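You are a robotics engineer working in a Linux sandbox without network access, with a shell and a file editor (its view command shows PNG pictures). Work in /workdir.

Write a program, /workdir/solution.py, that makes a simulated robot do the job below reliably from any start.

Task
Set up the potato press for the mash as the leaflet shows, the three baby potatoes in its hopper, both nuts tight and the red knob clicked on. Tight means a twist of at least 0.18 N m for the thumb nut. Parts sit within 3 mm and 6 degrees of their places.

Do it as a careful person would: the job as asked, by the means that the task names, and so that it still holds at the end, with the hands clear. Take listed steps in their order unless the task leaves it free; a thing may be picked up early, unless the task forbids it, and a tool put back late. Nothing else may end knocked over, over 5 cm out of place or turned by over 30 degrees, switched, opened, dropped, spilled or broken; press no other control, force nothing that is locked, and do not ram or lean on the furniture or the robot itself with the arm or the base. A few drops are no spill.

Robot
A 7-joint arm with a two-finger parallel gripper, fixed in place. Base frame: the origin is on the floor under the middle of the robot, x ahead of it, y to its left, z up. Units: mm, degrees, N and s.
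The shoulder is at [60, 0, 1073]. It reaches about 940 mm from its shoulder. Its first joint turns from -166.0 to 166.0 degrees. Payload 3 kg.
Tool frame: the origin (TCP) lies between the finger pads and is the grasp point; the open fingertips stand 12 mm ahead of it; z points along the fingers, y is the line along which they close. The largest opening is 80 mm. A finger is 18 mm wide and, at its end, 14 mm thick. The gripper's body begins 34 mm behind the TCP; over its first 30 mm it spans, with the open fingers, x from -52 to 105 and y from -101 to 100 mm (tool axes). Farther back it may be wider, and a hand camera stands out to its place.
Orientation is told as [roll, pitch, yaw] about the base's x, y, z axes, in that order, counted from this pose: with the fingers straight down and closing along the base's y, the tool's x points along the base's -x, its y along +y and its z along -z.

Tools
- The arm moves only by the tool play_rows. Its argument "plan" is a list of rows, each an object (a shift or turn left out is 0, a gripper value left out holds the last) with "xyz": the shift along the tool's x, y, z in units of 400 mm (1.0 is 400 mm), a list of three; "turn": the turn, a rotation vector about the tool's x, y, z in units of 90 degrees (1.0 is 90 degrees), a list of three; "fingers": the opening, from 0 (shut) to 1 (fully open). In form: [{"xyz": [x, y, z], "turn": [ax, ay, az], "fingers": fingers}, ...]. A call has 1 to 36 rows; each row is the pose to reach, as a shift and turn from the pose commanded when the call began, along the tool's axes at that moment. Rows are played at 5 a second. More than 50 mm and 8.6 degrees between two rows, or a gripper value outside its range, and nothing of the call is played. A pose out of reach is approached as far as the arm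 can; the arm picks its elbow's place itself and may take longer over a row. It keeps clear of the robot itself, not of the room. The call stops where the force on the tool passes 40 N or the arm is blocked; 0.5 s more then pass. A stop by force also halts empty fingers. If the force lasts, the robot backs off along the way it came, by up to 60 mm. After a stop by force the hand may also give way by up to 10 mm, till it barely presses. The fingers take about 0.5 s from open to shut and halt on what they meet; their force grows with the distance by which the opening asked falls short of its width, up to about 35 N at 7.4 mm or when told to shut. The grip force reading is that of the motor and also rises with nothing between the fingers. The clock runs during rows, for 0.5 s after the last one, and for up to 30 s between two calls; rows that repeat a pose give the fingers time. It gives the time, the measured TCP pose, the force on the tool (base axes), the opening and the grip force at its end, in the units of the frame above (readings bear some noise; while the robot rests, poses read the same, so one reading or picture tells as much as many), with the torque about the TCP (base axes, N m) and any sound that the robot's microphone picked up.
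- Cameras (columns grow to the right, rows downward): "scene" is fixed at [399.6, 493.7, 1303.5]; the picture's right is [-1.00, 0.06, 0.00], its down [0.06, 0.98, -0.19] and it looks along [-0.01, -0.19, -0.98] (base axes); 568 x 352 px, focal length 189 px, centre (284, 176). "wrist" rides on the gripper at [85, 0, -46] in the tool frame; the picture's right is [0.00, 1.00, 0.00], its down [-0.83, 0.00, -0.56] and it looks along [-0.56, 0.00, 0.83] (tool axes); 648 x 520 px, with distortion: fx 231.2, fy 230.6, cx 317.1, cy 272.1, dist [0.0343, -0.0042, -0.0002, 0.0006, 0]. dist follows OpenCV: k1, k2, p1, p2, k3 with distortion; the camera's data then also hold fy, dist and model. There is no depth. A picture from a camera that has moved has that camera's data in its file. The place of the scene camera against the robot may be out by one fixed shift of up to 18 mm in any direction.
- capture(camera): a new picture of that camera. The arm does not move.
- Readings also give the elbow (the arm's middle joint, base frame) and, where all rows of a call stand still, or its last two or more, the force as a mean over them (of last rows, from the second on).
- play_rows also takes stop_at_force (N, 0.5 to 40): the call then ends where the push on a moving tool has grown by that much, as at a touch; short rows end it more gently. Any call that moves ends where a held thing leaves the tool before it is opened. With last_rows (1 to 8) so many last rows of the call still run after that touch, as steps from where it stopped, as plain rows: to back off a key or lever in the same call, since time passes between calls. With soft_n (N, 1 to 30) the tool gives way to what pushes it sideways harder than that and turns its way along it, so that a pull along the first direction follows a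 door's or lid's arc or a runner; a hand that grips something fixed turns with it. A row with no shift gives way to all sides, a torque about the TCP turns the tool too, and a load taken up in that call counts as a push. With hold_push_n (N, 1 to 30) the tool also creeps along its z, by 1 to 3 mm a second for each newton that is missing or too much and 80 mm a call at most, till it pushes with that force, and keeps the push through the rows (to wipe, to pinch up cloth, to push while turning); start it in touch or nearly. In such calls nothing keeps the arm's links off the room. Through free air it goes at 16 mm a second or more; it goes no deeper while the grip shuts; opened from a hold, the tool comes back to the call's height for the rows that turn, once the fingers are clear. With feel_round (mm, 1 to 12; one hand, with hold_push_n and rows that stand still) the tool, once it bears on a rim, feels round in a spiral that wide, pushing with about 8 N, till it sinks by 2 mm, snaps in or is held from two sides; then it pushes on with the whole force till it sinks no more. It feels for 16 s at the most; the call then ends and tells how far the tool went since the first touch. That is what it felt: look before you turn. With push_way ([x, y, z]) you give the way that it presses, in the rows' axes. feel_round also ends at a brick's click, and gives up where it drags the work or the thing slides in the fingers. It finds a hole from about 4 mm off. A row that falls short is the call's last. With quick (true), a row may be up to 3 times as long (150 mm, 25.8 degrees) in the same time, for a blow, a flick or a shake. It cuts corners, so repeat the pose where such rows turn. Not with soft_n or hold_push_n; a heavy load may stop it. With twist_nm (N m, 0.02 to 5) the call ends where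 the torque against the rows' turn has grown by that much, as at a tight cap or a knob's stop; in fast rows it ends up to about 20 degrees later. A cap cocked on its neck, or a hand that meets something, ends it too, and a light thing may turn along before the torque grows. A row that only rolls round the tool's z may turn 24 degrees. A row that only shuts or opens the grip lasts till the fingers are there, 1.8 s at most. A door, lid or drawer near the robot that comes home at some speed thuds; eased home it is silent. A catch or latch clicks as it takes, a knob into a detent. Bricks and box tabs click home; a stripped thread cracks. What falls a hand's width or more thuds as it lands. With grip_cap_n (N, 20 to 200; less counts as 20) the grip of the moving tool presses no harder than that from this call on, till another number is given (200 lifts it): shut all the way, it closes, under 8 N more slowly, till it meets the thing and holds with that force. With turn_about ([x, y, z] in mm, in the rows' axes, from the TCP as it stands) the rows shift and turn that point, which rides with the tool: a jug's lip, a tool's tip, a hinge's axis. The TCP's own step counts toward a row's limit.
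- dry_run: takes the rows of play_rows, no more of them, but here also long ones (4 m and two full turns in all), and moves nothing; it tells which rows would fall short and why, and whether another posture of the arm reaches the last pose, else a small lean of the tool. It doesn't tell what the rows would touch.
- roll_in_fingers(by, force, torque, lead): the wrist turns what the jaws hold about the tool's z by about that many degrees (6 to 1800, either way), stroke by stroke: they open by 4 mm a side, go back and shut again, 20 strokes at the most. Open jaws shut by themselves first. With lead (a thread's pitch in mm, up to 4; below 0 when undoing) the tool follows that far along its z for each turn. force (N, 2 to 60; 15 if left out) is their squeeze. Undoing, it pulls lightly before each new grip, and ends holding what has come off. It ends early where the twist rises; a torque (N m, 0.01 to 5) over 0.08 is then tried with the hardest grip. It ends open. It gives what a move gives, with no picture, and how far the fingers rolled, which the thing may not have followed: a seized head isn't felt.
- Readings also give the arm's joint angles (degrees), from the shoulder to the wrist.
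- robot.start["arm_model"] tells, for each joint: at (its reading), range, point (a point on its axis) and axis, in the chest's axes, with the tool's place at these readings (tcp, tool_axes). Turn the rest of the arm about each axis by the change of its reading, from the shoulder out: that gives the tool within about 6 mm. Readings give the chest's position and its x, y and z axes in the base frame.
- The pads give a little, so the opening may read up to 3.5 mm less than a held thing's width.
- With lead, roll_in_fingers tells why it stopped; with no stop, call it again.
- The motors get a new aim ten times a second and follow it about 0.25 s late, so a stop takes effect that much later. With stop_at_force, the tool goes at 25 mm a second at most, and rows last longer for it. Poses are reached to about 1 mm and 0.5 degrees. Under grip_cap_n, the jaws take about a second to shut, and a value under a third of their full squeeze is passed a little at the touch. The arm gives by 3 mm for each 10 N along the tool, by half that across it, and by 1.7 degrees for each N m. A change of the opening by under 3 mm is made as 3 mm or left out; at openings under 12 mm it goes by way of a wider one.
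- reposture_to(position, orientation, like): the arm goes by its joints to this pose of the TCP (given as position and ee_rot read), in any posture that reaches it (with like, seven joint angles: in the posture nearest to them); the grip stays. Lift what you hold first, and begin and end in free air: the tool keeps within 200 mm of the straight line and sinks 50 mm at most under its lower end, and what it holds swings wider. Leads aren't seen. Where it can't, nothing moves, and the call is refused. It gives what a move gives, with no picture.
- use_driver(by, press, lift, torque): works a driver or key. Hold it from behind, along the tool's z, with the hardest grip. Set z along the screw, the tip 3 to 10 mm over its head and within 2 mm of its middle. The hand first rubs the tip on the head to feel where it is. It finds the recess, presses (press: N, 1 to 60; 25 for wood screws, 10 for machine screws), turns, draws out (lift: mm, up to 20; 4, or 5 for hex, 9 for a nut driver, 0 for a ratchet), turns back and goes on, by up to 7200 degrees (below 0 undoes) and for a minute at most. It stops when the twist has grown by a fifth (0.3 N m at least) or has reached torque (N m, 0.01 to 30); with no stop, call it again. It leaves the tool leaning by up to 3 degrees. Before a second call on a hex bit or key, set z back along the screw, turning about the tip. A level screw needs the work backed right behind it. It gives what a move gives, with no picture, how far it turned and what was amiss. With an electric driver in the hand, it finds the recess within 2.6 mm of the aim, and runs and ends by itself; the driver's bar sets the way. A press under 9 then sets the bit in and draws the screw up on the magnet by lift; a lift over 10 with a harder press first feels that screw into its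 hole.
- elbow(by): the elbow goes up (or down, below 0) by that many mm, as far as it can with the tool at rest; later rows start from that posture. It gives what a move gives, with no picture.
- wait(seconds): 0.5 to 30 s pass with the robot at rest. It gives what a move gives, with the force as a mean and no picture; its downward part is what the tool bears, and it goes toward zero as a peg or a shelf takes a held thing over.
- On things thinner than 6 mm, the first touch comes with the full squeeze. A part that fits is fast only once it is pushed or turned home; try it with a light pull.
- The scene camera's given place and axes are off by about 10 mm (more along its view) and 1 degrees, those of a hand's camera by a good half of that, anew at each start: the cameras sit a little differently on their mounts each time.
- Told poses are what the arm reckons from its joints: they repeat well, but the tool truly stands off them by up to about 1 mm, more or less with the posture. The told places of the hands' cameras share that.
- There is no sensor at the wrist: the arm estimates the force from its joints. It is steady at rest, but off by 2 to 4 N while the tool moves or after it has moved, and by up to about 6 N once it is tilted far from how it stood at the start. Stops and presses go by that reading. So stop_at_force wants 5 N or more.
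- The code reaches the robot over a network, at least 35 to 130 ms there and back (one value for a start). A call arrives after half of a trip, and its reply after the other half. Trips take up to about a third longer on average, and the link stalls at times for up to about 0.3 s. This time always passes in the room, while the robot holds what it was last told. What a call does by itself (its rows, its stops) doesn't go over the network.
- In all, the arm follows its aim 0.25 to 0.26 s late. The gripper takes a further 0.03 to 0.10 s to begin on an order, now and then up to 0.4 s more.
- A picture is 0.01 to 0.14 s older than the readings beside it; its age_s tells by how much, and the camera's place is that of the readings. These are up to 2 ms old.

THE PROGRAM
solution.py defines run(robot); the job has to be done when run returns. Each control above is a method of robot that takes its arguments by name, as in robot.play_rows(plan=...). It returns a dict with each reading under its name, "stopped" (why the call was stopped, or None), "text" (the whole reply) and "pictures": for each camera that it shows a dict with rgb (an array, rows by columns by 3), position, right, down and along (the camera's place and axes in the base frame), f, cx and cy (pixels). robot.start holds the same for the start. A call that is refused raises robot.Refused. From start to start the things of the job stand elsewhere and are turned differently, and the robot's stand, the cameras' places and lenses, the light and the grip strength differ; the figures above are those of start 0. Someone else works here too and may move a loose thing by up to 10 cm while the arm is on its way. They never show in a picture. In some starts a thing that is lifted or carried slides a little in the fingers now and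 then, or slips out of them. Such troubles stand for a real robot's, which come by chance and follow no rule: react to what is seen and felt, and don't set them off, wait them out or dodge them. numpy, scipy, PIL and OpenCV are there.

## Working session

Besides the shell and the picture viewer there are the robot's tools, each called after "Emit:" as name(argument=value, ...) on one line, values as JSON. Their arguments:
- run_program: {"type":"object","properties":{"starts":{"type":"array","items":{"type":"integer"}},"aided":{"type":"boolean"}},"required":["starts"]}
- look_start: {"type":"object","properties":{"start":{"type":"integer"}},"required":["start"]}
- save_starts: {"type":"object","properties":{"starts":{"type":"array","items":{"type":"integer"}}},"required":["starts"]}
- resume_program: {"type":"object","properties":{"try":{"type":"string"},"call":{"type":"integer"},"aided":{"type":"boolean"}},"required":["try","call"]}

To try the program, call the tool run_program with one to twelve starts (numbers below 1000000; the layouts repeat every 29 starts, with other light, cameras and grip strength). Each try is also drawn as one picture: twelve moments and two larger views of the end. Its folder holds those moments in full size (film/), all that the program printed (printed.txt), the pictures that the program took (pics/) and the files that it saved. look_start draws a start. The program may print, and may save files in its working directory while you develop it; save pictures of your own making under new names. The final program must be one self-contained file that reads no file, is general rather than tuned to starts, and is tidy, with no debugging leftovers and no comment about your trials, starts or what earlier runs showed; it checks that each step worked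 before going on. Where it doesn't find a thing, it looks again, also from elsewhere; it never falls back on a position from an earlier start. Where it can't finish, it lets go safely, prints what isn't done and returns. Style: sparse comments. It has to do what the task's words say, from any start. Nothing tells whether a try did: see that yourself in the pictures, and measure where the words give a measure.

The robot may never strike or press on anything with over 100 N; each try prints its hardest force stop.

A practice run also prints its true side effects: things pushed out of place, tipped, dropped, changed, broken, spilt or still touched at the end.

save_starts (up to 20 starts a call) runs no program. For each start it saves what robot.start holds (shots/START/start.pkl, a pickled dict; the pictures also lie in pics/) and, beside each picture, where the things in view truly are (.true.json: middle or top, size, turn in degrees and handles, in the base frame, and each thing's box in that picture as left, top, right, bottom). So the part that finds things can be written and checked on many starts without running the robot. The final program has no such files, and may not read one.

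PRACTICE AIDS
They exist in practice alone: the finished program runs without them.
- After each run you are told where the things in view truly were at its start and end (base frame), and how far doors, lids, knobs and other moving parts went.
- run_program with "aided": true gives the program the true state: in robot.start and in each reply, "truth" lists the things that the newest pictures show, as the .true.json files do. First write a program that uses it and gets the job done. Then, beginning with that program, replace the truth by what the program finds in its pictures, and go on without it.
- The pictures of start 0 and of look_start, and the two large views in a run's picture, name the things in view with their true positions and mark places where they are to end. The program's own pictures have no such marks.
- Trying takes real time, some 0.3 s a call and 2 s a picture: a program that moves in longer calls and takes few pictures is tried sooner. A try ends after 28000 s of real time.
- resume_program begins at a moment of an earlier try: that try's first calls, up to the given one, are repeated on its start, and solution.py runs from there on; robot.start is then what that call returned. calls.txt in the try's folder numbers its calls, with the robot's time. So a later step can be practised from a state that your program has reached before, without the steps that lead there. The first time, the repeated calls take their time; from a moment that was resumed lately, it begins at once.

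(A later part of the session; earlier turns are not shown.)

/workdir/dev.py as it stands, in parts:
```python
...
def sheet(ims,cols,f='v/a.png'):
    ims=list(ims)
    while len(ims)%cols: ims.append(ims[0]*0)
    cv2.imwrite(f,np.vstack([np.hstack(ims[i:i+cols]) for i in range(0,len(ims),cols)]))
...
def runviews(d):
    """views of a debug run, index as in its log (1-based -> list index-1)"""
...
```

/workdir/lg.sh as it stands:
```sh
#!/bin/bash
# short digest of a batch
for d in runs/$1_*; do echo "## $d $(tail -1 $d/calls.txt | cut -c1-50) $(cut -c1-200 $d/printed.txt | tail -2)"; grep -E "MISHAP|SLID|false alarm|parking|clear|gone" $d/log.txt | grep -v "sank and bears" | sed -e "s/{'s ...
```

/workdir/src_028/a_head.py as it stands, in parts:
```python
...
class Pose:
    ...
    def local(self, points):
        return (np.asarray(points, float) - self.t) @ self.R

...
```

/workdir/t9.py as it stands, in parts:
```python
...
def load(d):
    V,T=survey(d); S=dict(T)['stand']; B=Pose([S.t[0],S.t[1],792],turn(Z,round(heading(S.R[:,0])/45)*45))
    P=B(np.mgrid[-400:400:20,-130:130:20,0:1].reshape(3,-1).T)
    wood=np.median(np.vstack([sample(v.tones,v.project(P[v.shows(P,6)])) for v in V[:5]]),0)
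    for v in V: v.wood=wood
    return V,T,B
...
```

Emit:
run_program(starts=[87,89,90,92,93,102,108,112,113,114,101,115], aided=true)

```text
start 87: the program ran to its end; ended at 298 s after 168 calls; force stops 0; side effects: none; picture: runs/029_start87/film.png
truly, at the start (base frame, mm): catch bowl middle [366.0, 713.0, 815.0], turned -45.0 degrees; black spacer middle [593.0, 253.0, 820.0], turned -45.0 degrees; black spacer middle [574.0, 219.0, 820.0], turned -150.0 degrees; hopper cradle middle [769.0, 324.0, 797.0], turned -45.0 degrees; steel hopper middle [476.0, 610.0, 829.0], turned -45.0 degrees; ricing disc middle [217.0, 674.0, 804.0], turned 2.0 degrees; boiled baby potato middle [307.0, 527.0, 806.0], turned -47.0 degrees; boiled baby potato middle [392.0, 534.0, 806.0], turned 23.0 degrees; boiled baby potato middle [388.0, 471.0, 806.0], turned 92.0 degrees; plunger middle [833.0, 175.0, 838.0], turned -45.0 degrees; cross bar middle [687.0, 255.0, 798.0], turned -45.0 degrees; guide bush middle [706.0, 439.0, 801.0], turned -69.0 degrees; thumb nut middle [718.0, 127.0, 799.0], turned -45.0 degrees; thumb nut middle [817.0, 45.0, 787.0], turned -96.0 degrees; palm knob middle [902.0, 244.0, 805.0], turned -45.0 degrees; press stand middle [564.0, 423.0, 881.0], turned -45.0 degrees
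truly, at the end (base frame, mm): catch bowl middle [566.0, 424.0, 829.0], turned -70.0 degrees; black spacer middle [593.0, 253.0, 820.0], turned -45.0 degrees; black spacer middle [618.0, 370.0, 834.0], turned -145.0 degrees; hopper cradle middle [769.0, 324.0, 797.0], turned -45.0 degrees; steel hopper middle [476.0, 610.0, 829.0], turned -45.0 degrees; ricing disc middle [217.0, 674.0, 804.0], turned 2.0 degrees; boiled baby potato middle [307.0, 527.0, 806.0], turned -47.0 degrees; boiled baby potato middle [392.0, 534.0, 806.0], turned 23.0 degrees; boiled baby potato middle [388.0, 471.0, 806.0], turned 92.0 degrees; plunger middle [833.0, 175.0, 838.0], turned -45.0 degrees; cross bar middle [687.0, 255.0, 798.0], turned -45.0 degrees; guide bush middle [644.0, 502.0, 801.0], turned -71.0 degrees; thumb nut middle [718.0, 127.0, 799.0], turned -45.0 degrees; thumb nut middle [817.0, 45.0, 787.0], turned -96.0 degrees; palm knob middle [902.0, 244.0, 805.0], turned -45.0 degrees
Stopped, as the spacer could not be fitted. Not done: spacer, cradle, hopper, disc, potato, potato, potato, plunger, bar, bush, nut, nut, knob

start 89: the program ran to its end; ended at 1488 s after 532 calls; force stops 0; side effects: none; picture: runs/029_start89/film.png
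truly, at the start (base frame, mm): catch bowl middle [798.0, 503.0, 815.0], turned 93.0 degrees; black spacer middle [613.0, -62.0, 820.0], turned -22.0 degrees; black spacer middle [608.0, -3.0, 820.0], turned 35.0 degrees; hopper cradle middle [823.0, -115.0, 797.0], turned -90.0 degrees; steel hopper middle [818.0, 295.0, 829.0], turned -90.0 degrees; ricing disc middle [643.0, 517.0, 804.0], turned 35.0 degrees; boiled baby potato middle [640.0, 355.0, 806.0], turned -92.0 degrees; boiled baby potato middle [705.0, 301.0, 806.0], turned -22.0 degrees; boiled baby potato middle [657.0, 259.0, 806.0], turned 47.0 degrees; plunger middle [763.0, -265.0, 838.0], turned -90.0 degrees; cross bar middle [716.0, -105.0, 798.0], turned -90.0 degrees; guide bush middle [648.0, -155.0, 801.0], turned -90.0 degrees; thumb nut middle [648.0, -218.0, 799.0], turned -90.0 degrees; thumb nut middle [624.0, -329.0, 792.0], turned 107.0 degrees; palm knob middle [776.0, -377.0, 793.0], turned -12.0 degrees
truly, at the end (base frame, mm): catch bowl middle [749.0, 99.0, 829.0], turned 53.0 degrees; black spacer middle [747.0, 24.0, 834.0], turned -14.0 degrees; black spacer middle [748.0, 175.0, 834.0], turned 54.0 degrees; hopper cradle middle [748.0, 99.0, 867.0], turned 90.0 degrees; steel hopper middle [748.0, 99.0, 901.0], turned -122.0 degrees; plunger middle [747.0, 99.0, 956.0], turned -60.0 degrees; cross bar middle [748.0, 100.0, 955.0], turned -90.0 degrees; guide bush middle [747.0, 99.0, 960.0], turned -82.0 degrees; thumb nut middle [747.0, 24.0, 968.0], turned -24.0 degrees; thumb nut middle [743.0, 26.0, 982.0], turned -79.0 degrees; palm knob middle [776.0, -377.0, 793.0], turned -12.0 degrees
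Stopped, as the nut could not be fitted. Not done: nut, nut, knob

start 90: the program ran to its end; ended at 1049 s after 458 calls; force stops 0; side effects: none; picture: runs/029_start90/film.png
truly, at the start (base frame, mm): catch bowl middle [203.0, 820.0, 812.0], turned -53.0 degrees; black spacer middle [590.0, 458.0, 820.0], turned 29.0 degrees; black spacer middle [418.0, 299.0, 820.0], turned 176.0 degrees; hopper cradle middle [663.0, 359.0, 797.0], turned -45.0 degrees; steel hopper middle [370.0, 646.0, 829.0], turned -45.0 degrees; ricing disc middle [102.0, 705.0, 803.0], turned -141.0 degrees; boiled baby potato middle [201.0, 562.0, 806.0], turned -47.0 degrees; boiled baby potato middle [285.0, 570.0, 806.0], turned 23.0 degrees; boiled baby potato middle [281.0, 506.0, 806.0], turned 92.0 degrees; plunger middle [727.0, 211.0, 838.0], turned -45.0 degrees; cross bar middle [580.0, 291.0, 798.0], turned -45.0 degrees; guide bush middle [475.0, 283.0, 801.0], turned -116.0 degrees; thumb nut middle [759.0, 124.0, 787.0], turned -151.0 degrees; thumb nut middle [723.0, 69.0, 787.0], turned 127.0 degrees; palm knob middle [795.0, 280.0, 805.0], turned -45.0 degrees; press stand middle [458.0, 458.0, 881.0], turned -45.0 degrees
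truly, at the end (base frame, mm): catch bowl middle [459.0, 458.0, 829.0], turned -98.0 degrees; black spacer middle [512.0, 404.0, 834.0], turned -178.0 degrees; hopper cradle middle [458.0, 459.0, 867.0], turned -45.0 degrees; steel hopper middle [458.0, 459.0, 901.0], turned -41.0 degrees; plunger middle [459.0, 459.0, 956.0], turned -10.0 degrees; cross bar middle [458.0, 458.0, 955.0], turned -45.0 degrees; guide bush middle [459.0, 459.0, 960.0], turned -101.0 degrees; thumb nut middle [405.0, 512.0, 968.0], turned -123.0 degrees; thumb nut middle [512.0, 405.0, 968.0], turned -169.0 degrees; palm knob middle [459.0, 459.0, 1005.0], turned 10.0 degrees; press stand middle [458.0, 458.0, 881.0], turned -45.0 degrees; long pastry board middle [458.0, 458.0, 786.0], turned -45.0 degrees; measuring jug middle [728.0, 539.0, 833.0], turned -20.0 degrees

start 92: the program ran to its end; ended at 957 s after 421 calls; force stops 0; side effects: none; picture: runs/029_start92/film.png
truly, at the start (base frame, mm): catch bowl middle [143.0, 827.0, 815.0], turned 36.0 degrees; black spacer middle [309.0, 367.0, 820.0], turned 66.0 degrees; black spacer middle [346.0, 335.0, 820.0], turned 5.0 degrees; hopper cradle middle [557.0, 395.0, 797.0], turned -45.0 degrees; steel hopper middle [263.0, 681.0, 829.0], turned -45.0 degrees; ricing disc middle [15.0, 693.0, 804.0], turned 35.0 degrees; boiled baby potato middle [95.0, 598.0, 806.0], turned -47.0 degrees; boiled baby potato middle [179.0, 605.0, 806.0], turned 23.0 degrees; boiled baby potato middle [175.0, 542.0, 806.0], turned 92.0 degrees; plunger middle [621.0, 246.0, 838.0], turned -45.0 degrees; cross bar middle [474.0, 326.0, 798.0], turned -45.0 degrees; guide bush middle [462.0, 243.0, 801.0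], turned -45.0 degrees; thumb nut middle [555.0, 86.0, 790.0], turned -152.0 degrees; thumb nut middle [673.0, 142.0, 787.0], turned -163.0 degrees; palm knob middle [689.0, 315.0, 805.0], turned -45.0 degrees; press stand middle [352.0, 494.0, 881.0], turned -45.0 degrees
truly, at the end (base frame, mm): catch bowl middle [352.0, 495.0, 829.0], turned 23.0 degrees; black spacer middle [405.0, 439.0, 834.0], turned 62.0 degrees; black spacer middle [298.0, 547.0, 834.0], turned 27.0 degrees; hopper cradle middle [351.0, 493.0, 867.0], turned -45.0 degrees; steel hopper middle [351.0, 493.0, 901.0], turned -51.0 degrees; plunger middle [353.0, 494.0, 955.0], turned -11.0 degrees; cross bar middle [352.0, 493.0, 955.0], turned -45.0 degrees; guide bush middle [353.0, 494.0, 961.0], turned 45.0 degrees; thumb nut middle [298.0, 547.0, 968.0], turned -168.0 degrees; thumb nut middle [406.0, 439.0, 968.0], turned -96.0 degrees; palm knob middle [355.0, 495.0, 1004.0], turned 24.0 degrees; press stand middle [352.0, 493.0, 881.0], turned -45.0 degrees; long pastry board middle [352.0, 494.0, 786.0], turned -45.0 degrees; measuring jug middle [622.0, 574.0, 833.0], turned -20.0 degrees

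start 93: the program ran to its end; ended at 930 s after 405 calls; force stops 0; side effects: none; picture: runs/029_start93/film.png
truly, at the start (base frame, mm): catch bowl middle [225.0, 713.0, 815.0], turned -45.0 degrees; black spacer middle [400.0, 311.0, 820.0], turned 87.0 degrees; black spacer middle [703.0, 75.0, 808.0], turned -150.0 degrees; hopper cradle middle [628.0, 324.0, 797.0], turned -45.0 degrees; steel hopper middle [334.0, 610.0, 829.0], turned -45.0 degrees; ricing disc middle [71.0, 656.0, 804.0], turned 91.0 degrees; boiled baby potato middle [166.0, 527.0, 806.0], turned -47.0 degrees; boiled baby potato middle [250.0, 534.0, 806.0], turned 23.0 degrees; boiled baby potato middle [246.0, 471.0, 806.0], turned 92.0 degrees; plunger middle [691.0, 176.0, 838.0], turned -45.0 degrees; cross bar middle [545.0, 255.0, 798.0], turned -45.0 degrees; guide bush middle [646.0, 24.0, 790.0], turned -155.0 degrees; thumb nut middle [577.0, 128.0, 799.0], turned -45.0 degrees; thumb nut middle [619.0, 85.0, 799.0], turned -45.0 degrees; palm knob middle [771.0, 121.0, 793.0], turned 130.0 degrees
truly, at the end (base frame, mm): catch bowl middle [423.0, 423.0, 829.0], turned -65.0 degrees; black spacer middle [476.0, 369.0, 834.0], turned -114.0 degrees; hopper cradle middle [423.0, 423.0, 867.0], turned -45.0 degrees; steel hopper middle [423.0, 423.0, 901.0], turned -40.0 degrees; plunger middle [424.0, 423.0, 956.0], turned -10.0 degrees; cross bar middle [423.0, 423.0, 955.0], turned -45.0 degrees; guide bush middle [423.0, 424.0, 960.0], turned 167.0 degrees; thumb nut middle [476.0, 369.0, 968.0], turned 9.0 degrees; thumb nut middle [369.0, 477.0, 968.0], turned 39.0 degrees; palm knob middle [424.0, 423.0, 1005.0], turned -126.0 degrees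; press stand middle [423.0, 423.0, 881.0], turned -45.0 degrees; long pastry board middle [423.0, 423.0, 786.0], turned -45.0 degrees; measuring jug middle [692.0, 504.0, 833.0], turned -20.0 degrees; press leaflet middle [485.0, 792.0, 913.0], turned -39.0 degrees

start 102: the program ran to its end; ended at 1261 s after 618 calls; force stops 0; side effects: none; picture: runs/029_start102/film.png
truly, at the start (base frame, mm): catch bowl middle [168.0, 773.0, 814.0], turned -34.0 degrees; black spacer middle [451.0, 253.0, 820.0], turned -45.0 degrees; black spacer middle [689.0, 48.0, 808.0], turned -3.0 degrees; hopper cradle middle [628.0, 324.0, 797.0], turned -45.0 degrees; steel hopper middle [334.0, 610.0, 829.0], turned -45.0 degrees; ricing disc middle [63.0, 652.0, 804.0], turned -152.0 degrees; boiled baby potato middle [166.0, 527.0, 806.0], turned -47.0 degrees; boiled baby potato middle [250.0, 534.0, 806.0], turned 23.0 degrees; boiled baby potato middle [246.0, 471.0, 806.0], turned 92.0 degrees; plunger middle [691.0, 176.0, 838.0], turned -45.0 degrees; cross bar middle [545.0, 255.0, 798.0], turned -45.0 degrees; guide bush middle [641.0, 8.0, 790.0], turned -93.0 degrees; thumb nut middle [390.0, 264.0, 799.0], turned -61.0 degrees; thumb nut middle [789.0, 154.0, 787.0], turned 67.0 degrees; palm knob middle [760.0, 244.0, 805.0], turned -45.0 degrees; press stand middle [423.0, 423.0, 881.0], turned -45.0 degrees
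truly, at the end (base frame, mm): catch bowl middle [423.0, 421.0, 829.0], turned -110.0 degrees; black spacer middle [368.0, 476.0, 834.0], turned -21.0 degrees; black spacer middle [476.0, 368.0, 834.0], turned 33.0 degrees; hopper cradle middle [423.0, 423.0, 867.0], turned -45.0 degrees; steel hopper middle [423.0, 422.0, 901.0], turned -49.0 degrees; plunger middle [423.0, 423.0, 956.0], turned -10.0 degrees; cross bar middle [423.0, 422.0, 955.0], turned -45.0 degrees; guide bush middle [423.0, 423.0, 960.0], turned -94.0 degrees; thumb nut middle [476.0, 369.0, 968.0], turned -24.0 degrees; thumb nut middle [369.0, 476.0, 968.0], turned -154.0 degrees; palm knob middle [423.0, 423.0, 1005.0], turned 11.0 degrees; press stand middle [423.0, 422.0, 881.0], turned -45.0 degrees; long pastry board middle [423.0, 423.0, 786.0], turned -45.0 degrees; measuring jug middle [692.0, 504.0, 833.0], turned -20.0 degrees; press leaflet middle [470.0, 785.0, 913.0], turned -44.0 degrees

start 108: the program ran to its end; ended at 1001 s after 442 calls; force stops 0; side effects: none; picture: runs/029_start108/film.png
truly, at the start (base frame, mm): catch bowl middle [328.0, 740.0, 815.0], turned 142.0 degrees; black spacer middle [523.0, 313.0, 820.0], turned -1.0 degrees; black spacer middle [631.0, 246.0, 820.0], turned 157.0 degrees; hopper cradle middle [769.0, 324.0, 797.0], turned -45.0 degrees; steel hopper middle [476.0, 610.0, 829.0], turned -45.0 degrees; ricing disc middle [227.0, 634.0, 804.0], turned 7.0 degrees; boiled baby potato middle [307.0, 527.0, 806.0], turned -47.0 degrees; boiled baby potato middle [392.0, 534.0, 806.0], turned 23.0 degrees; boiled baby potato middle [388.0, 471.0, 806.0], turned 92.0 degrees; plunger middle [828.0, 28.0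, 826.0], turned 52.0 degrees; cross bar middle [686.0, 256.0, 798.0], turned -45.0 degrees; guide bush middle [674.0, 172.0, 801.0], turned -45.0 degrees; thumb nut middle [584.0, 225.0, 799.0], turned 107.0 degrees; thumb nut middle [761.0, 85.0, 799.0], turned -45.0 degrees; palm knob middle [938.0, 128.0, 793.0], turned 131.0 degrees; press stand middle [564.0, 423.0, 881.0], turned -45.0 degrees
truly, at the end (base frame, mm): catch bowl middle [564.0, 424.0, 829.0], turned 107.0 degrees; black spacer middle [510.0, 476.0, 834.0], turned -177.0 degrees; hopper cradle middle [564.0, 423.0, 867.0], turned -46.0 degrees; steel hopper middle [564.0, 423.0, 901.0], turned -67.0 degrees; plunger middle [564.0, 424.0, 956.0], turned 87.0 degrees; cross bar middle [564.0, 423.0, 955.0], turned -45.0 degrees; guide bush middle [564.0, 423.0, 960.0], turned -18.0 degrees; thumb nut middle [618.0, 369.0, 968.0], turned 146.0 degrees; thumb nut middle [510.0, 477.0, 968.0], turned 20.0 degrees; palm knob middle [564.0, 424.0, 1005.0], turned 156.0 degrees; press stand middle [564.0, 423.0, 881.0], turned -45.0 degrees; long pastry board middle [564.0, 423.0, 786.0], turned -45.0 degrees; measuring jug middle [834.0, 504.0, 833.0], turned -20.0 degrees; press leaflet middle [614.0, 781.0, 913.0], turned -48.0 degrees

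start 112: the program ran to its end; ended at 1411 s after 525 calls; force stops 0; side effects: none; picture: runs/029_start112/film.png
truly, at the start (base frame, mm): catch bowl middle [296.0, 713.0, 815.0], turned -45.0 degrees; black spacer middle [853.0, 231.0, 820.0], turned 21.0 degrees; black spacer middle [465.0, 299.0, 820.0], turned -84.0 degrees; hopper cradle middle [699.0, 324.0, 797.0], turned -45.0 degrees; steel hopper middle [405.0, 610.0, 829.0], turned -45.0 degrees; ricing disc middle [166.0, 624.0, 804.0], turned -139.0 degrees; boiled baby potato middle [237.0, 527.0, 806.0], turned -47.0 degrees; boiled baby potato middle [321.0, 534.0, 806.0], turned 23.0 degrees; boiled baby potato middle [317.0, 471.0, 806.0], turned 92.0 degrees; plunger middle [762.0, 175.0, 838.0], turned -45.0 degrees; cross bar middle [616.0, 255.0, 798.0], turned -45.0 degrees; guide bush middle [800.0, 103.0, 790.0], turned -122.0 degrees; thumb nut middle [630.0, 435.0, 799.0], turned -131.0 degrees; thumb nut middle [690.0, 85.0, 799.0], turned -45.0 degrees; palm knob middle [750.0, 57.0, 799.0], turned 31.0 degrees
truly, at the end (base frame, mm): catch bowl middle [493.0, 424.0, 829.0], turned -57.0 degrees; black spacer middle [441.0, 477.0, 834.0], turned 60.0 degrees; hopper cradle middle [494.0, 423.0, 867.0], turned -45.0 degrees; steel hopper middle [494.0, 423.0, 901.0], turned -51.0 degrees; plunger middle [494.0, 422.0, 956.0], turned -21.0 degrees; cross bar middle [494.0, 423.0, 955.0], turned -45.0 degrees; guide bush middle [494.0, 422.0, 960.0], turned -87.0 degrees; thumb nut middle [547.0, 369.0, 968.0], turned -99.0 degrees; thumb nut middle [545.0, 367.0, 982.0], turned -105.0 degrees
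Stopped, as the nut could not be fitted. Not done: nut, nut, knob

start 113: the program ran to its end; ended at 1222 s after 494 calls; force stops 0; side effects: none; picture: runs/029_start113/film.png
truly, at the start (base frame, mm): catch bowl middle [761.0, 292.0, 815.0], turned -70.0 degrees; black spacer middle [607.0, -156.0, 820.0], turned -83.0 degrees; black spacer middle [598.0, -295.0, 820.0], turned -90.0 degrees; hopper cradle middle [773.0, -315.0, 797.0], turned -90.0 degrees; steel hopper middle [768.0, 95.0, 829.0], turned -90.0 degrees; ricing disc middle [611.0, 330.0, 802.0], turned -5.0 degrees; boiled baby potato middle [590.0, 155.0, 806.0], turned -92.0 degrees; boiled baby potato middle [655.0, 101.0, 806.0], turned -22.0 degrees; boiled baby potato middle [607.0, 59.0, 806.0], turned 47.0 degrees; plunger middle [728.0, -572.0, 826.0], turned 46.0 degrees; cross bar middle [666.0, -305.0, 798.0], turned -90.0 degrees; guide bush middle [598.0, -355.0, 801.0], turned -90.0 degrees; thumb nut middle [634.0, -544.0, 787.0], turned -88.0 degrees; thumb nut middle [556.0, -208.0, 799.0], turned -118.0 degrees; palm knob middle [810.0, -465.0, 805.0], turned -90.0 degrees; press stand middle [698.0, -100.0, 881.0], turned -90.0 degrees
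truly, at the end (base frame, mm): catch bowl middle [699.0, -100.0, 829.0], turned -101.0 degrees; black spacer middle [698.0, -176.0, 834.0], turned -73.0 degrees; black spacer middle [698.0, -24.0, 834.0], turned -65.0 degrees; hopper cradle middle [699.0, -100.0, 867.0], turned 90.0 degrees; steel hopper middle [699.0, -100.0, 901.0], turned -101.0 degrees; plunger middle [698.0, -100.0, 956.0], turned 76.0 degrees; cross bar middle [698.0, -100.0, 955.0], turned -90.0 degrees; guide bush middle [698.0, -101.0, 960.0], turned -60.0 degrees; thumb nut middle [698.0, -24.0, 968.0], turned -85.0 degrees; thumb nut middle [698.0, -176.0, 968.0], turned -77.0 degrees; palm knob middle [810.0, -465.0, 805.0], turned -90.0 degrees
Stopped, as the nut could not be fitted. Not done: nut, knob

start 114: the program ran to its end; ended at 1002 s after 436 calls; force stops 0; side effects: none; picture: runs/029_start114/film.png
truly, at the start (base frame, mm): catch bowl middle [296.0, 783.0, 815.0], turned -45.0 degrees; black spacer middle [548.0, 312.0, 820.0], turned -121.0 degrees; black spacer middle [452.0, 332.0, 820.0], turned 138.0 degrees; hopper cradle middle [699.0, 395.0, 797.0], turned -45.0 degrees; steel hopper middle [405.0, 681.0, 829.0], turned -45.0 degrees; ricing disc middle [121.0, 722.0, 803.0], turned -112.0 degrees; boiled baby potato middle [237.0, 598.0, 806.0], turned -47.0 degrees; boiled baby potato middle [321.0, 605.0, 806.0], turned 23.0 degrees; boiled baby potato middle [317.0, 542.0, 806.0], turned 92.0 degrees; plunger middle [762.0, 246.0, 838.0], turned -45.0 degrees; cross bar middle [616.0, 326.0, 798.0], turned -45.0 degrees; guide bush middle [603.0, 243.0, 801.0], turned -45.0 degrees; thumb nut middle [731.0, 91.0, 787.0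], turned -22.0 degrees; thumb nut middle [798.0, 163.0, 787.0], turned 112.0 degrees; palm knob middle [831.0, 315.0, 805.0], turned -45.0 degrees; press stand middle [494.0, 494.0, 881.0], turned -45.0 degrees
truly, at the end (base frame, mm): catch bowl middle [494.0, 494.0, 829.0], turned -59.0 degrees; black spacer middle [548.0, 440.0, 834.0], turned -116.0 degrees; black spacer middle [440.0, 547.0, 834.0], turned 152.0 degrees; hopper cradle middle [495.0, 493.0, 867.0], turned -45.0 degrees; steel hopper middle [495.0, 493.0, 901.0], turned -41.0 degrees; plunger middle [496.0, 494.0, 956.0], turned -10.0 degrees; cross bar middle [494.0, 494.0, 955.0], turned -45.0 degrees; guide bush middle [495.0, 494.0, 960.0], turned -8.0 degrees; thumb nut middle [441.0, 547.0, 968.0], turned -5.0 degrees; thumb nut middle [548.0, 440.0, 968.0], turned 118.0 degrees; palm knob middle [496.0, 494.0, 1005.0], turned -10.0 degrees; press stand middle [494.0, 494.0, 881.0], turned -45.0 degrees; long pastry board middle [494.0, 494.0, 786.0], turned -45.0 degrees; measuring jug middle [763.0, 574.0, 833.0], turned -20.0 degrees

start 101: the program ran to its end; ended at 953 s after 432 calls; force stops 0; side effects: none; picture: runs/029_start101/film.png
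truly, at the start (base frame, mm): catch bowl middle [199.0, 739.0, 815.0], turned -45.0 degrees; black spacer middle [415.0, 272.0, 820.0], turned -9.0 degrees; black spacer middle [568.0, 433.0, 820.0], turned 118.0 degrees; hopper cradle middle [628.0, 324.0, 797.0], turned -45.0 degrees; steel hopper middle [334.0, 610.0, 829.0], turned -45.0 degrees; ricing disc middle [83.0, 648.0, 804.0], turned -175.0 degrees; boiled baby potato middle [166.0, 527.0, 806.0], turned -47.0 degrees; boiled baby potato middle [250.0, 534.0, 806.0], turned 23.0 degrees; boiled baby potato middle [246.0, 471.0, 806.0], turned 92.0 degrees; plunger middle [692.0, 175.0, 838.0], turned -45.0 degrees; cross bar middle [545.0, 255.0, 798.0], turned -45.0 degrees; guide bush middle [756.0, 83.0, 790.0], turned 68.0 degrees; thumb nut middle [638.0, 21.0, 787.0], turned 24.0 degrees; thumb nut middle [701.0, 55.0, 787.0], turned -88.0 degrees; palm knob middle [760.0, 244.0, 805.0], turned -45.0 degrees; press stand middle [423.0, 423.0, 881.0], turned -45.0 degrees
truly, at the end (base frame, mm): catch bowl middle [423.0, 422.0, 829.0], turned -53.0 degrees; black spacer middle [476.0, 369.0, 834.0], turned -5.0 degrees; black spacer middle [368.0, 476.0, 834.0], turned 150.0 degrees; hopper cradle middle [423.0, 422.0, 867.0], turned -45.0 degrees; steel hopper middle [422.0, 423.0, 901.0], turned -50.0 degrees; plunger middle [424.0, 424.0, 956.0], turned -9.0 degrees; cross bar middle [423.0, 423.0, 955.0], turned -45.0 degrees; guide bush middle [423.0, 423.0, 960.0], turned 105.0 degrees; thumb nut middle [369.0, 476.0, 968.0], turned 25.0 degrees; thumb nut middle [477.0, 369.0, 968.0], turned -56.0 degrees; palm knob middle [424.0, 424.0, 1005.0], turned 10.0 degrees; press stand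 middle [423.0, 423.0, 881.0], turned -45.0 degrees; long pastry board middle [423.0, 423.0, 786.0], turned -45.0 degrees; measuring jug middle [692.0, 503.0, 833.0], turned -20.0 degrees

start 115: the program ran to its end; ended at 996 s after 432 calls; force stops 0; side effects: none; picture: runs/029_start115/film.png
truly, at the start (base frame, mm): catch bowl middle [300.0, 801.0, 815.0], turned -166.0 degrees; black spacer middle [504.0, 287.0, 820.0], turned -74.0 degrees; black spacer middle [674.0, 468.0, 820.0], turned -105.0 degrees; hopper cradle middle [734.0, 360.0, 797.0], turned -45.0 degrees; steel hopper middle [440.0, 646.0, 829.0], turned -45.0 degrees; ricing disc middle [218.0, 656.0, 804.0], turned -45.0 degrees; boiled baby potato middle [272.0, 562.0, 806.0], turned -47.0 degrees; boiled baby potato middle [356.0, 570.0, 806.0], turned 23.0 degrees; boiled baby potato middle [352.0, 506.0, 806.0], turned 92.0 degrees; plunger middle [798.0, 211.0, 838.0], turned -45.0 degrees; cross bar middle [651.0, 291.0, 798.0], turned -45.0 degrees; guide bush middle [638.0, 207.0, 801.0], turned -45.0 degrees; thumb nut middle [761.0, 75.0, 787.0], turned 4.0 degrees; thumb nut middle [829.0, 99.0, 787.0], turned -180.0 degrees; palm knob middle [866.0, 280.0, 805.0], turned -45.0 degrees
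truly, at the end (base frame, mm): catch bowl middle [528.0, 458.0, 829.0], turned 170.0 degrees; black spacer middle [582.0, 404.0, 834.0], turned -69.0 degrees; black spacer middle [475.0, 511.0, 834.0], turned -78.0 degrees; hopper cradle middle [528.0, 458.0, 867.0], turned -45.0 degrees; steel hopper middle [528.0, 457.0, 901.0], turned -40.0 degrees; plunger middle [529.0, 458.0, 956.0], turned -20.0 degrees; cross bar middle [528.0, 458.0, 955.0], turned -45.0 degrees; guide bush middle [529.0, 458.0, 960.0], turned -19.0 degrees; thumb nut middle [474.0, 511.0, 968.0], turned 0.0 degrees; thumb nut middle [582.0, 404.0, 968.0], turned -115.0 degrees; palm knob middle [529.0, 457.0, 1005.0], turned -20.0 degrees; press stand middle [528.0, 458.0, 881.0], turned -45.0 degrees; long pastry board middle [529.0, 458.0, 786.0], turned -45.0 degrees; measuring jug middle [798.0, 539.0, 833.0], turned -20.0 degrees; press leaflet middle [601.0, 814.0, 913.0], turned -48.0 degrees
```

```bash
cd /workdir; ./lg.sh 029 120 5 | cut -c1-150; cat > show.sh <<'E'
#!/bin/bash
# show.sh RUN PATTERN N
grep -v -E "\] elbow|found" runs/$1/log.txt | sed -e "s/{'stopped': .*//" -e 's/  */ /g' -e "s/; the commanded pose is now the measured one//g" | grep -m1 -A$3 -E "$2" | cut -c1-${4:-150}
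E
chmod +x show.sh
```

```text
## runs/029_start101 432 953.1 s play_rows 
[13] MISHAP the bowl is not there at [-353.6 4.6 104.8] 
[21] in hand 35 55 SLID [ 0.9 -0.8 1.6] [-0.2 -0.6 0.7] 3.7 33.4 [21] ERR [0.8 0.7 0.2] t1
## runs/029_start102 618 1261.0 s play_rows 
[45] MISHAP the fingers missed the potato at [-257.3 -108.7 17.3] 
[70] in hand 10 15 [-0. -0.3 0.2] [ 0.1 0.2 -0. ] 28.3 39.0 [70] MISHAP the bush is askew in the fingers at [ -0.4 0. 18
[70] parking bush [160. -60. 0.] 0.0
[87] MISHAP the hand met something on its way to the nut at [447.8 70.7 12.6] 
[93] MISHAP the hand met something on its way to the nut at [449. 70.5 12.3] 
## runs/029_start108 442 1001.5 s play_rows 
[35] MISHAP stopped in row 6: the held thing left the tool; the commanded pose is now the measured one at [-162.9 101.5 
[40] gone hopper
[41] MISHAP the hopper is not there at [-189.9 67.8 131.6] 
## runs/029_start112 525 1410.7 s play_rows Stopped, as the nut could not be fitted. Not done: nut, nut, knob
[12] ===== clear nut 1.7
[14] parking nut [ 200. -100. -0.] 0.0
[49] MISHAP the potato has slipped out at [ 12.2 20.1 170.5] 
[55] false alarm 29.0 1.8
[76] MISHAP the nut does not get tight at [ 77.5 -0.4 182.4] 
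## runs/029_start113 494 1222.5 s play_rows Stopped, as the nut could not be fitted. Not done: nut, knob
[20] MISHAP stopped in row 5: the held thing left the tool; the commanded pose is now the measured one at [ 55.7 -91.3 9
[32] MISHAP stopped in row 5: the held thing left the tool; the commanded pose is now the measured one at [ 194.3 -100.7
[84] MISHAP the nut does not get tight at [-76.1 0.6 185.1] 
[89] MISHAP the nut is not to be seen at [-370. -49.2 261.2] 
[94] MISHAP the nut is not to be seen at [-370.4 -10.4 230.2] 
## runs/029_start114 436 1001.9 s play_rows 
[50] MISHAP stopped in row 3: the held thing left the tool; the commanded pose is now the measured one at [364.8 14.7 20
## runs/029_start115 432 996.1 s play_rows 
[40] MISHAP the disc is not there at [-360.1 -80.2 90.7] 
## runs/029_start87 168 297.6 s play_rows Stopped, as the spacer could not be fitted. Not done: spacer, cradle, hopper, disc, potato, potato, potato, 
[12] ===== clear bush None
[13] MISHAP the bush is not there at [ 89. 111.9 88.3] 
[29] MISHAP there is no way to move the spacer at [ 75.4 -0.2 207.4] 
[34] MISHAP there is no way to move the spacer at [-369.9 -49.6 261.1] 
[39] MISHAP there is no way to move the spacer at [-369.7 -10.2 229.7] 
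## runs/029_start89 532 1487.6 s play_rows Stopped, as the nut could not be fitted. Not done: nut, nut, knob
[32] MISHAP stopped in row 5: the held thing left the tool; the commanded pose is now the measured one at [198.1 29.8 63
[72] in hand 12 16 [0. 0.2 0.1] [-0.2 0.2 0. ] 28.9 43.5 [72] MISHAP the bush is askew in the fingers at [ -0.9 0.6 183.
[72] parking bush [280. -0. -0.] 0.0
[87] MISHAP the nut does not get tight at [ 76.1 -0.6 183.9] 
[94] parking nut [260. -60. -0.] 0.0
## runs/029_start90 458 1048.8 s play_rows 
[15] in hand 24 49 SLID [1. 0.6 0.6] [-2.8 1.1 -0.5] 5.3 41.6 [15] ERR [-0.4 -1. 1.5] t3
[25] MISHAP stopped in row 5: the held thing left the tool; the commanded pose is now the measured one at [92.7 92.5 97.
[48] in hand 1 58 SLID [6.3 0.2 5.5] [ 0.7 -1.6 -0. ] 5.4 41.5 [48] ERR [-5.4 -1.2 2.5] t1
[49] in hand 12 54 SLID [-5.7 -0.5 1.3] [-0.1 -2.7 -0. ] 5.4 40.8 [49] ERR [-0.2 -1.2 1.3] t3
## runs/029_start92 421 956.6 s play_rows 
[41] in hand 4 58 SLID [ 5.2 -0.2 6. ] [-0.3 -3.8 0. ] 5.6 26.0 [41] ERR [-3.9 -0.7 0.6] t0
[69] parking nut [280. -20. -0.] 0.0
## runs/029_start93 405 930.4 s play_rows 
[15] in hand 44 63 SLID [-0.3 0.1 1.2] [-0.3 -1.9 0.4] 3.2 38.8 [15] ERR [ 0.8 -1.5 -0.3] t2
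```

```bash
cd /workdir && ./show.sh 029_start87 "clear" 24; echo; ./show.sh 029_start89 "===== nut" 22 170; echo;  ./show.sh 029_start113 "===== nut" 30 170
```

```text
[12] ===== clear bush None
[13] relook 1 [-0.2 2.7 0.2] ERR [-62.5 60.9 -1.1] t0
[13] MISHAP the bush is not there at [ 89. 111.9 88.3] 
[18] ===== bowl t 92.0
[18] pick [-344.9 64.6 23.5] lean 10.0 cost 0.1
[19] relook 69 [ 0. -0.8 -0.1] ERR [-0.3 1.9 -1. ] t0
[19] closed 4.3 42.0 [ 0.6 -0.3 -0.1]
[20] gripped 51 ERR [ 0.1 1. -1. ] t0
[21] in hand 64 64 [-0.2 0.2 0.7] [-0.5 0.2 -0.1] 4.3 42.0 [21] ERR [-0.7 -1. 0.8] t1
[21] down -0.3 
[22] in hand 63 64 [ 0.1 -0.3 0.2] [ 0. -0. 0.1] 4.3 42.1 [22] ERR [-1.4 -0.4 0.1] t0
[23] seat 71 [0.6 0.1 0. ] 0.2 true [ 0.6 2. -0.9] t0
[24] ===== spacer t 133.1
[24] pick [ 150.9 -137.1 27.9] lean 0.0 cost 0.0
[25] relook 60 [-0.2 -0. 0.1] ERR [-0.2 0.2 -0.6] t0
[25] closed 20.6 42.1 [-0.2 0.3 0.1]
[26] gripped 55 ERR [-0.3 0.2 -0.6] t0
[27] in hand 50 44 [-0.1 0.1 -0.2] [-0.1 -0.3 0. ] 20.6 41.5 [27] ERR [-0.3 0.4 0.8] t0
[27] down -0.0 
[28] in hand 51 50 [0.1 0.1 0.2] [ 0.1 -0.3 0. ] 20.6 42.1 [28] ERR [-0.8 0.3 0.3] t0
[28] released thud
[29] seat 50 [-0. 0.5 0.1] 0.1 true [-0.2 1.3 -0.4] t0
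[29] ===== spacer t 161.0
[29] MISHAP there is no way to move the spacer at [ 75.4 -0.2 207.4] 
[34] ===== spacer t 181.2

[84] ===== nut t 629.0
[84] pick [317.9 -99.8 7. ] lean 0.0 cost 0.0
[85] relook 60 [ 0.1 -0.2 0. ] ERR [0.2 0.7 0.1] t0
[85] closed 25.5 44.3 [ 1.1 -0.3 -0.1]
[86] gripped 55 ERR [-0.3 0.3 0.1] t1
[87] in hand 23 28 [0.3 0.4 0.2] [-0.1 -0.1 -0. ] 25.5 44.1 [87] ERR [ 0.3 -0.3 -0.9] t1
[87] nut touch 174.5 [ 0.1 -0.8 -1.3]
[87] felt [ 0. 0. -0.1] stopped in row 5: it sank and bears again, or is held from two sides; 
[87] nut felt 174.4
[87] nut turned 173.9 25.4
[87] nut pulled [0.1 0. 0. ] [ 1.1 2.2 -5.5]
[87] rolled 172.9 720.0 None 
[87] rolled 171.5 720.0 None 
[87] rolled 170.8 720.0 None 
[87] rolled 169.2 720.0 None 
[87] rolled 168.3 720.0 None 
[87] rolled 167.6 720.0 None 
[87] MISHAP the nut does not get tight at [ 76.1 -0.6 183.9] 
[92] ===== nut t 1006.2
[93] relook 74 [-0.1 0.4 0.9] ERR [0.2 0.2 0.5] t49
[93] closed 25.6 44.6 [0.4 0.4 0.6]
[94] gripped 52 ERR [0.7 0.5 0.5] t49
[94] parking nut [260. -60. -0.] 0.0

[77] ===== nut t 538.0
[77] pick [ 107.9 -141.7 6.9] lean 0.0 cost 0.0
[78] relook 55 [-0.7 -0.1 0.1] ERR [0.9 0.8 0.5] t0
[78] closed 25.5 38.9 [1. 0.7 0.3]
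[79] gripped 47 ERR [1.4 1.1 0.5] t0
[80] in hand 59 60 [-0.3 0.3 -0.2] [-0. 0.3 -0. ] 25.5 38.5 [80] ERR [-1.1 -0.7 -0.4] t0
[80] nut touch 175.0 [ 0.4 -2.7 1.3]
[80] felt [ 0. 0. -0.1] stopped in row 5: it sank and bears again, or is held from two sides; 
[80] nut felt 174.9
[80] nut turned 174.6 25.5
[80] nut pulled [0.1 0. 0. ] [-1.3 -0.4 0.7]
[80] rolled 173.3 720.0 None 
[80] rolled 172.1 720.0 None 
[80] rolled 171.8 686.0 the twist at the wrist rose to the torque asked for 
[80] tighten -4 [ 4. 7. 29. 4. 17. 17. 31. 24. 26. 41.] 
[81] seat 61 [ 0.1 -0.5 0. ] 0.0 true [ 0.5 -0.1 0.4] t0
[81] ===== nut t 748.6
[81] pick [443.5 -63.9 -5. ] lean 0.0 cost 0.8
[82] relook 68 [-0.4 -0.7 -0. ] ERR [1.1 1. 0.5] t0
[82] closed 25.5 39.2 [ 0.5 0. -0.1]
[83] gripped 64 ERR [1.7 1. 0.5] t0
[84] in hand 56 58 [-0.2 0.1 -0. ] [-0.1 0.3 0. ] 25.5 39.3 [84] ERR [-1.1 -0.6 -0.6] t0
[84] nut touch 175.1 [ 3.1 -2.7 2.1]
[84] felt [0. 0.1 0. ] stopped in row 5: it sank and bears again, or is held from two sides; 
[84] nut felt 175.1
[84] nut turned 174.4 25.5
[84] nut pulled [0.1 0. 0. ] [-1. -1.6 -1.3]
[84] rolled 172.7 720.0 None 
[84] rolled 170.8 720.0 None 
[84] rolled 169.4 720.0 None 
[84] rolled 169.5 720.0 None 
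```

```bash
cd /workdir && grep -h -E "tighten|knob [0-9]+ .*snap" runs/029_*/log.txt | sed -e 's/  */ /g' -e 's/\. / /g' | cut -c1-150
```

```text
[72] tighten 16 [15 13 5 11 19 23 21 16 28 28 37 22.] 
[76] tighten 17 [15 13 -5 11 29 13 31 24 33 26.] 
[80] knob 25 199.0 snap 40.9
[85] tighten 31 [ 8 0 16 5 7 13 21 35 24 27 29.] 
[117] tighten 20 [32 38 36 44.] 
[121] knob 30 197.5 snap 41.0
[79] tighten -11 [44 29 39 46.] 
[83] tighten -4 [26 21 13 7 10 31 37 49.] 
[87] knob 30 199.5 snap 40.9
[80] tighten -4 [ 4 7 29 4 17 17 31 24 26 41.] 
[73] tighten -11 [ 3 21 20 14 6 22 11 6 22 32 15 34 20 27 34.] 
[77] tighten -8 [27 21 20 15 15 6 30 48 34.] 
[81] knob 25 199.2 snap 40.9
[73] tighten 8 [12 4 5 12 22 22 16 32 33 31.] 
[77] tighten 13 [13 24 33 34 26.] 
[81] knob 25 199.5 snap 41.0
[74] tighten -1 [11 -8 8 4 7 29 34 25 23.] 
[74] tighten -11 [51 34 36 39.] 
[78] tighten -6 [40 28 17 -2 16 28 28 45.] 
[82] knob 25 199.3 snap 40.5
[66] tighten 6 [ 2 8 15 24 34 12 26 34 32 49.] 
[74] tighten 0 [-10 6 6 24 33 29 39.] 
[78] knob 20 199.0 snap 40.8
[67] tighten 0 [25 2 18 0 14 13 24 17 38 49.] 
[71] tighten -1 [32 33 28 22.] 
[75] knob 30 199.4 snap 40.8
```

```bash
cd /workdir && grep -E "found (spacer|bush)|gone" runs/029_start87/log.txt | cut -c1-140; ./show.sh 029_start102 "missed the potato" 3;  grep -B3 "missed the potato" runs/029_start102/log.txt | cut -c1-120; ./show.sh 029_start102 "met something" 32 130; grep -B8 -A6 "potato has slipped" runs/029_start112/log.txt | sed -e "s/{'stopped': .*//"| cut -c1-130; python3 - <<'E'
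import pickle
M=pickle.load(open('/workdir/runs/029_start101/meta.pkl','rb'))
print([t for t in M[-2]['truth'] if 'nut' in t['name']])
E
```

```text
[12] found spacer 50 [ 150.9 -137.    27.9] 0.0 ERR [-0.5  0.1 -0.5] t0
[12] found bush 63 [ 89.2 111.7   9.3] 0.0 ERR [-0.7  0.6 -0.9] t0
[12] found spacer 47 [ 140.  -100.    27.5] 179.4 ERR [ 0.1  0.3 -0.1] t0
[18] found bush 69 [  1.  112.3   9.4] 0.0 ERR [-0.6  0.8 -1. ] t0
[45] MISHAP the fingers missed the potato at [-257.3 -108.7 17.3] 
[50] ===== potato t 356.6
[50] pick [-256.9 -107.9 14.2] lean 0.0 cost 0.0
[51] relook 50 [ 0.3 -0.6 0. ] ERR [-1.7 0.1 -0.5] t35
[44] pick [-256.6 -108.1   14.3] lean 0.0 cost 0.0
[45] relook 41 [-0.7  0.4 -0. ] ERR [ 0.2 -0.7 -0.5] t35
[45] closed 27.4 4.2 [ 0.2  0.4 -0.5]
[45] MISHAP the fingers missed the potato at [-257.3 -108.7   17.3] {'stopped': None, 'mean force': [-1.06, -1.05, -0.04
[87] MISHAP the hand met something on its way to the nut at [447.8 70.7 12.6] 
[92] ===== nut t 892.2
[92] pick [448.8 69. -5. ] lean 0.0 cost 1.0
[93] relook 61 [ 0.4 1. -0. ] ERR [-0.7 1.3 -0.3] t0
[93] MISHAP the hand met something on its way to the nut at [449. 70.5 12.3] 
[98] ===== nut t 932.3
[98] pick [448.6 69.1 -5. ] lean 0.0 cost 1.0
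[99] relook 58 [0.3 0.6 0. ] ERR [-0.6 1.5 -0.3] t0
[99] MISHAP the hand met something on its way to the nut at [448. 70.6 12.2] 
[104] ===== nut t 961.3
[105] relook 65 [ 0.7 1. -0. ] ERR [-0.6 1.3 -0.3] t0
[105] MISHAP the hand met something on its way to the nut at [448.4 70.9 12.7] 
[110] ===== nut t 990.3
[111] relook 69 [0.6 0.6 0. ] ERR [-0.5 1.4 -0.3] t0
[111] closed 25.8 38.7 [-0.6 0.3 0.4]
[112] gripped 48 ERR [-1.1 1.6 -0.3] t1
[112] parking nut [160. -60. 0.] 0.0
[113] in hand 59 61 [ 0.2 -0.2 0.3] [ 0.1 -0.4 -0. ] 25.8 39.4 [113] ERR [-0.5 1.1 -0.8] t1
[113] down 0.3 
[114] pick [161.3 -60.4 7. ] lean 0.0 cost 0.0
[115] relook 65 [0.1 0.4 0. ] ERR [-1. 1.2 -0.3] t0
[115] closed 25.8 39.4 [0.3 0.3 0. ]
[116] gripped 63 ERR [-0.5 1.4 -0.3] t0
[117] in hand 35 37 [-0.1 0.6 -0.2] [-0.3 -0. -0. ] 25.8 38.4 [117] ERR [-1.2 -0.5 0.1] t0
[117] nut touch 175.0 [-1.1 1.3 -0.5]
[117] felt [0.1 0. 0. ] stopped in row 5: it sank and bears again, or is held from two sides; 
[117] nut felt 175.0
[117] nut turned 174.8 25.4
[117] nut pulled [0. 0. 0.] [-2.8 -0.6 -5. ]
[117] rolled 172.7 720.0 None 
[117] rolled 170.5 720.0 None 
[117] rolled 168.1 540.0 the twist at the wrist rose to the torque asked for 
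[117] tighten 20 [32. 38. 36. 44.] 
[47] down -0.0  
[48] potato in hopper 23 [  8.1 -23.1 101.4] ERR [-1.4 -2.5 -1.9] t35
[48] potato in hopper 4 [-12.9 -16.4 101.4] ERR [  8.7 -22.   -2. ] t35
[48] ===== potato t 329.2
[48] pick [-256.8 -107.6   14.2] lean 0.0 cost 0.0
[48] elbow [44.8, 24.1, -0.4, 91.0, 0.4, 64.9, -0.8]
[49] relook 49 [-0.6 -0.7 -0. ] ERR [ 2.2 -1.4 -0.8] t35
[49] closed 28.4 23.8 [0.1 0.1 0.2]
[49] MISHAP the potato has slipped out at [ 12.2  20.1 170.5] 
[54] ===== potato t 389.8
[54] pick [-257.5 -108.2   14.2] lean 0.0 cost 0.0
[55] relook 51 [-0.6 -0.9  0. ] ERR [ 1.1 -1.3 -0.8] t35
[55] closed 29.0 2.3 [-0.3 -0.4  0.4]
[55] false alarm 29.0 1.8
[55] down 0.3  
[{'name': 'thumb nut', 'centre': [369.0, 476.0, 968.0], 'size': [27.0, 27.0, 14.0], 'yaw': 25.0, 'tilt': 0, 'foot_top_z': [961.0, 975.0]}, {'name': 'thumb nut', 'centre': [476.0, 369.0, 968.0], 'size': [27.0, 27.0, 14.0], 'yaw': -56.0, 'tilt': 0, 'foot_top_z': [961.0, 975.0]}]
```

```bash
cd /workdir && grep -E "potato has slipped|met something" runs/029_start112/log.txt runs/029_start102/log.txt| cut -c1-400; cat > t20.py <<'E'
from dev import *
V=runviews('runs/029_start102')
for i in (87,93,99,105,111):
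    v=V[i]; print(i,v.board.local(v.tool.t),'x',v.board.R.T@v.tool.R[:,0],'z',v.board.R.T@v.tool.axis,V.meta[i-1]['joints'])
g=lambda v:(255*(v.rgb[...,::-1]/255.)**0.7).astype(np.uint8)
sheet([g(V[88]),g(V[93]),g(V[111])],3)
E
python3 t20.py
```

```text
runs/029_start112/log.txt:[49] MISHAP the potato has slipped out at [ 12.2  20.1 170.5] {'stopped': None, 'mean force': [1.04, 0.07, -0.32], 'moment': [0.0, 0.07, 0.21], 'opening': 31.0, 'grip_force': 0.2}
runs/029_start102/log.txt:[87] MISHAP the hand met something on its way to the nut at [447.8  70.7  12.6] {'stopped': "stopped in row 2: the force on the tool changed by as much as was asked; the commanded pose now lies on the row's line, as far along as the tool got", 'moment': [-0.07, -0.16, 0.22], 'opening': 40.3, 'grip_force': 0.0, 'stopped in row 2': "the force on the tool changed by as much 
runs/029_start102/log.txt:[93] MISHAP the hand met something on its way to the nut at [449.   70.5  12.3] {'stopped': "stopped in row 2: the force on the tool changed by as much as was asked; the commanded pose now lies on the row's line, as far along as the tool got", 'moment': [0.1, -0.02, 0.29], 'opening': 40.0, 'grip_force': 0.1, 'stopped in row 2': "the force on the tool changed by as much as
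runs/029_start102/log.txt:[99] MISHAP the hand met something on its way to the nut at [448.   70.6  12.2] {'stopped': "stopped in row 2: the force on the tool changed by as much as was asked; the commanded pose now lies on the row's line, as far along as the tool got", 'moment': [-0.15, -0.23, 0.14], 'opening': 40.0, 'grip_force': 0.2, 'stopped in row 2': "the force on the tool changed by as much 
runs/029_start102/log.txt:[105] MISHAP the hand met something on its way to the nut at [448.4  70.9  12.7] {'stopped': "stopped in row 2: the force on the tool changed by as much as was asked; the commanded pose now lies on the row's line, as far along as the tool got", 'moment': [0.02, -0.05, 0.27], 'opening': 40.0, 'grip_force': 0.0, 'stopped in row 2': "the force on the tool changed by as much 
87 [449.32  68.71  69.32] x [-0.7  -0.71 -0.09] z [ 0.06  0.07 -1.  ] [10.2, 46.3, 2.2, 81.8, -3.6, 46.8, 13.5]
93 [448.12  67.93  68.32] x [-0.7  -0.71 -0.  ] z [-0.  0. -1.] [27.9, 51.7, -22.9, 75.0, 21.4, 57.5, 1.1]
99 [448.26  68.64  69.02] x [-0.7  -0.71 -0.  ] z [-0.  0. -1.] [24.4, 50.7, -17.7, 75.0, 16.5, 56.7, 3.4]
105 [450.38  69.07  68.22] x [-0.7  -0.71 -0.09] z [ 0.06  0.06 -1.  ] [17.7, 47.0, -7.6, 81.1, 5.8, 47.4, 8.6]
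111 [448.4   69.63  70.02] x [-0.7  -0.71 -0.09] z [ 0.06  0.07 -1.  ] [29.4, 49.2, -23.1, 80.8, 21.7, 49.3, 0.5]
```

View /workdir/v/a.png

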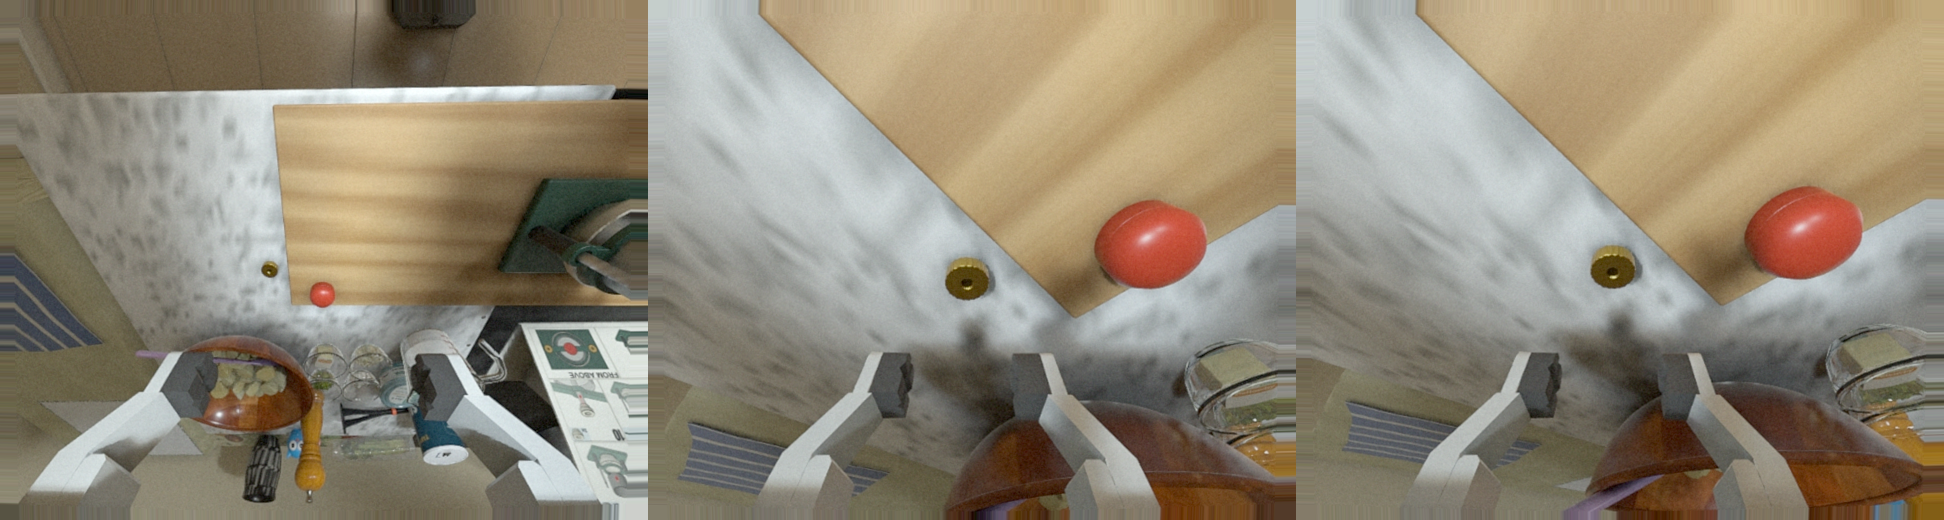

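```bash
cd /workdir && for d in runs/029_*; do grep -E "=====|left the tool|relook|found|gone" $d/log.txt | awk -v d=$d '/=====/{k=$3} /left the tool/{match($0,/at \[[^]]*\]/); print d,k,substr($0,RSTART,RLENGTH); n=3; next} n>0 && !/=====/{print "     ",substr($0,1,100); n--; if(/relook/) n=0}'; done
```

```text
runs/029_start108 hopper at [-162.9  101.5  117.9]
      [40] gone hopper
      [40] found hopper 46 [-157.5  100.1   37. ] 0.0 ERR [-0.8  0.1  0. ] t0
      [41] relook 3 [0.3 0.5 0.1] ERR [-92.   25.7  -0. ] t0
runs/029_start113 spacer at [ 55.7 -91.3  97.9]
      [26] relook 59 [-0.2 -0.3  0.1] ERR [0.8 0.7 0.5] t0
runs/029_start113 spacer at [ 194.3 -100.7   97.3]
      [38] relook 48 [ 0.  -0.1  0. ] ERR [0.1 0.5 0.5] t0
runs/029_start114 plunger at [364.8  14.7 208.1]
      [56] relook 68 [-0.   0.7  0. ] ERR [-0.8 -0.2 -1.1] t0
runs/029_start89 cradle at [198.1  29.8  63.6]
      [38] relook 69 [0.1 0.1 0.1] ERR [0.3 1.3 0.2] t0
runs/029_start90 spacer at [92.7 92.5 97.9]
      [31] relook 65 [-0.7  0.3  0.1] ERR [ 0.6  0.8 -0.5] t0
```

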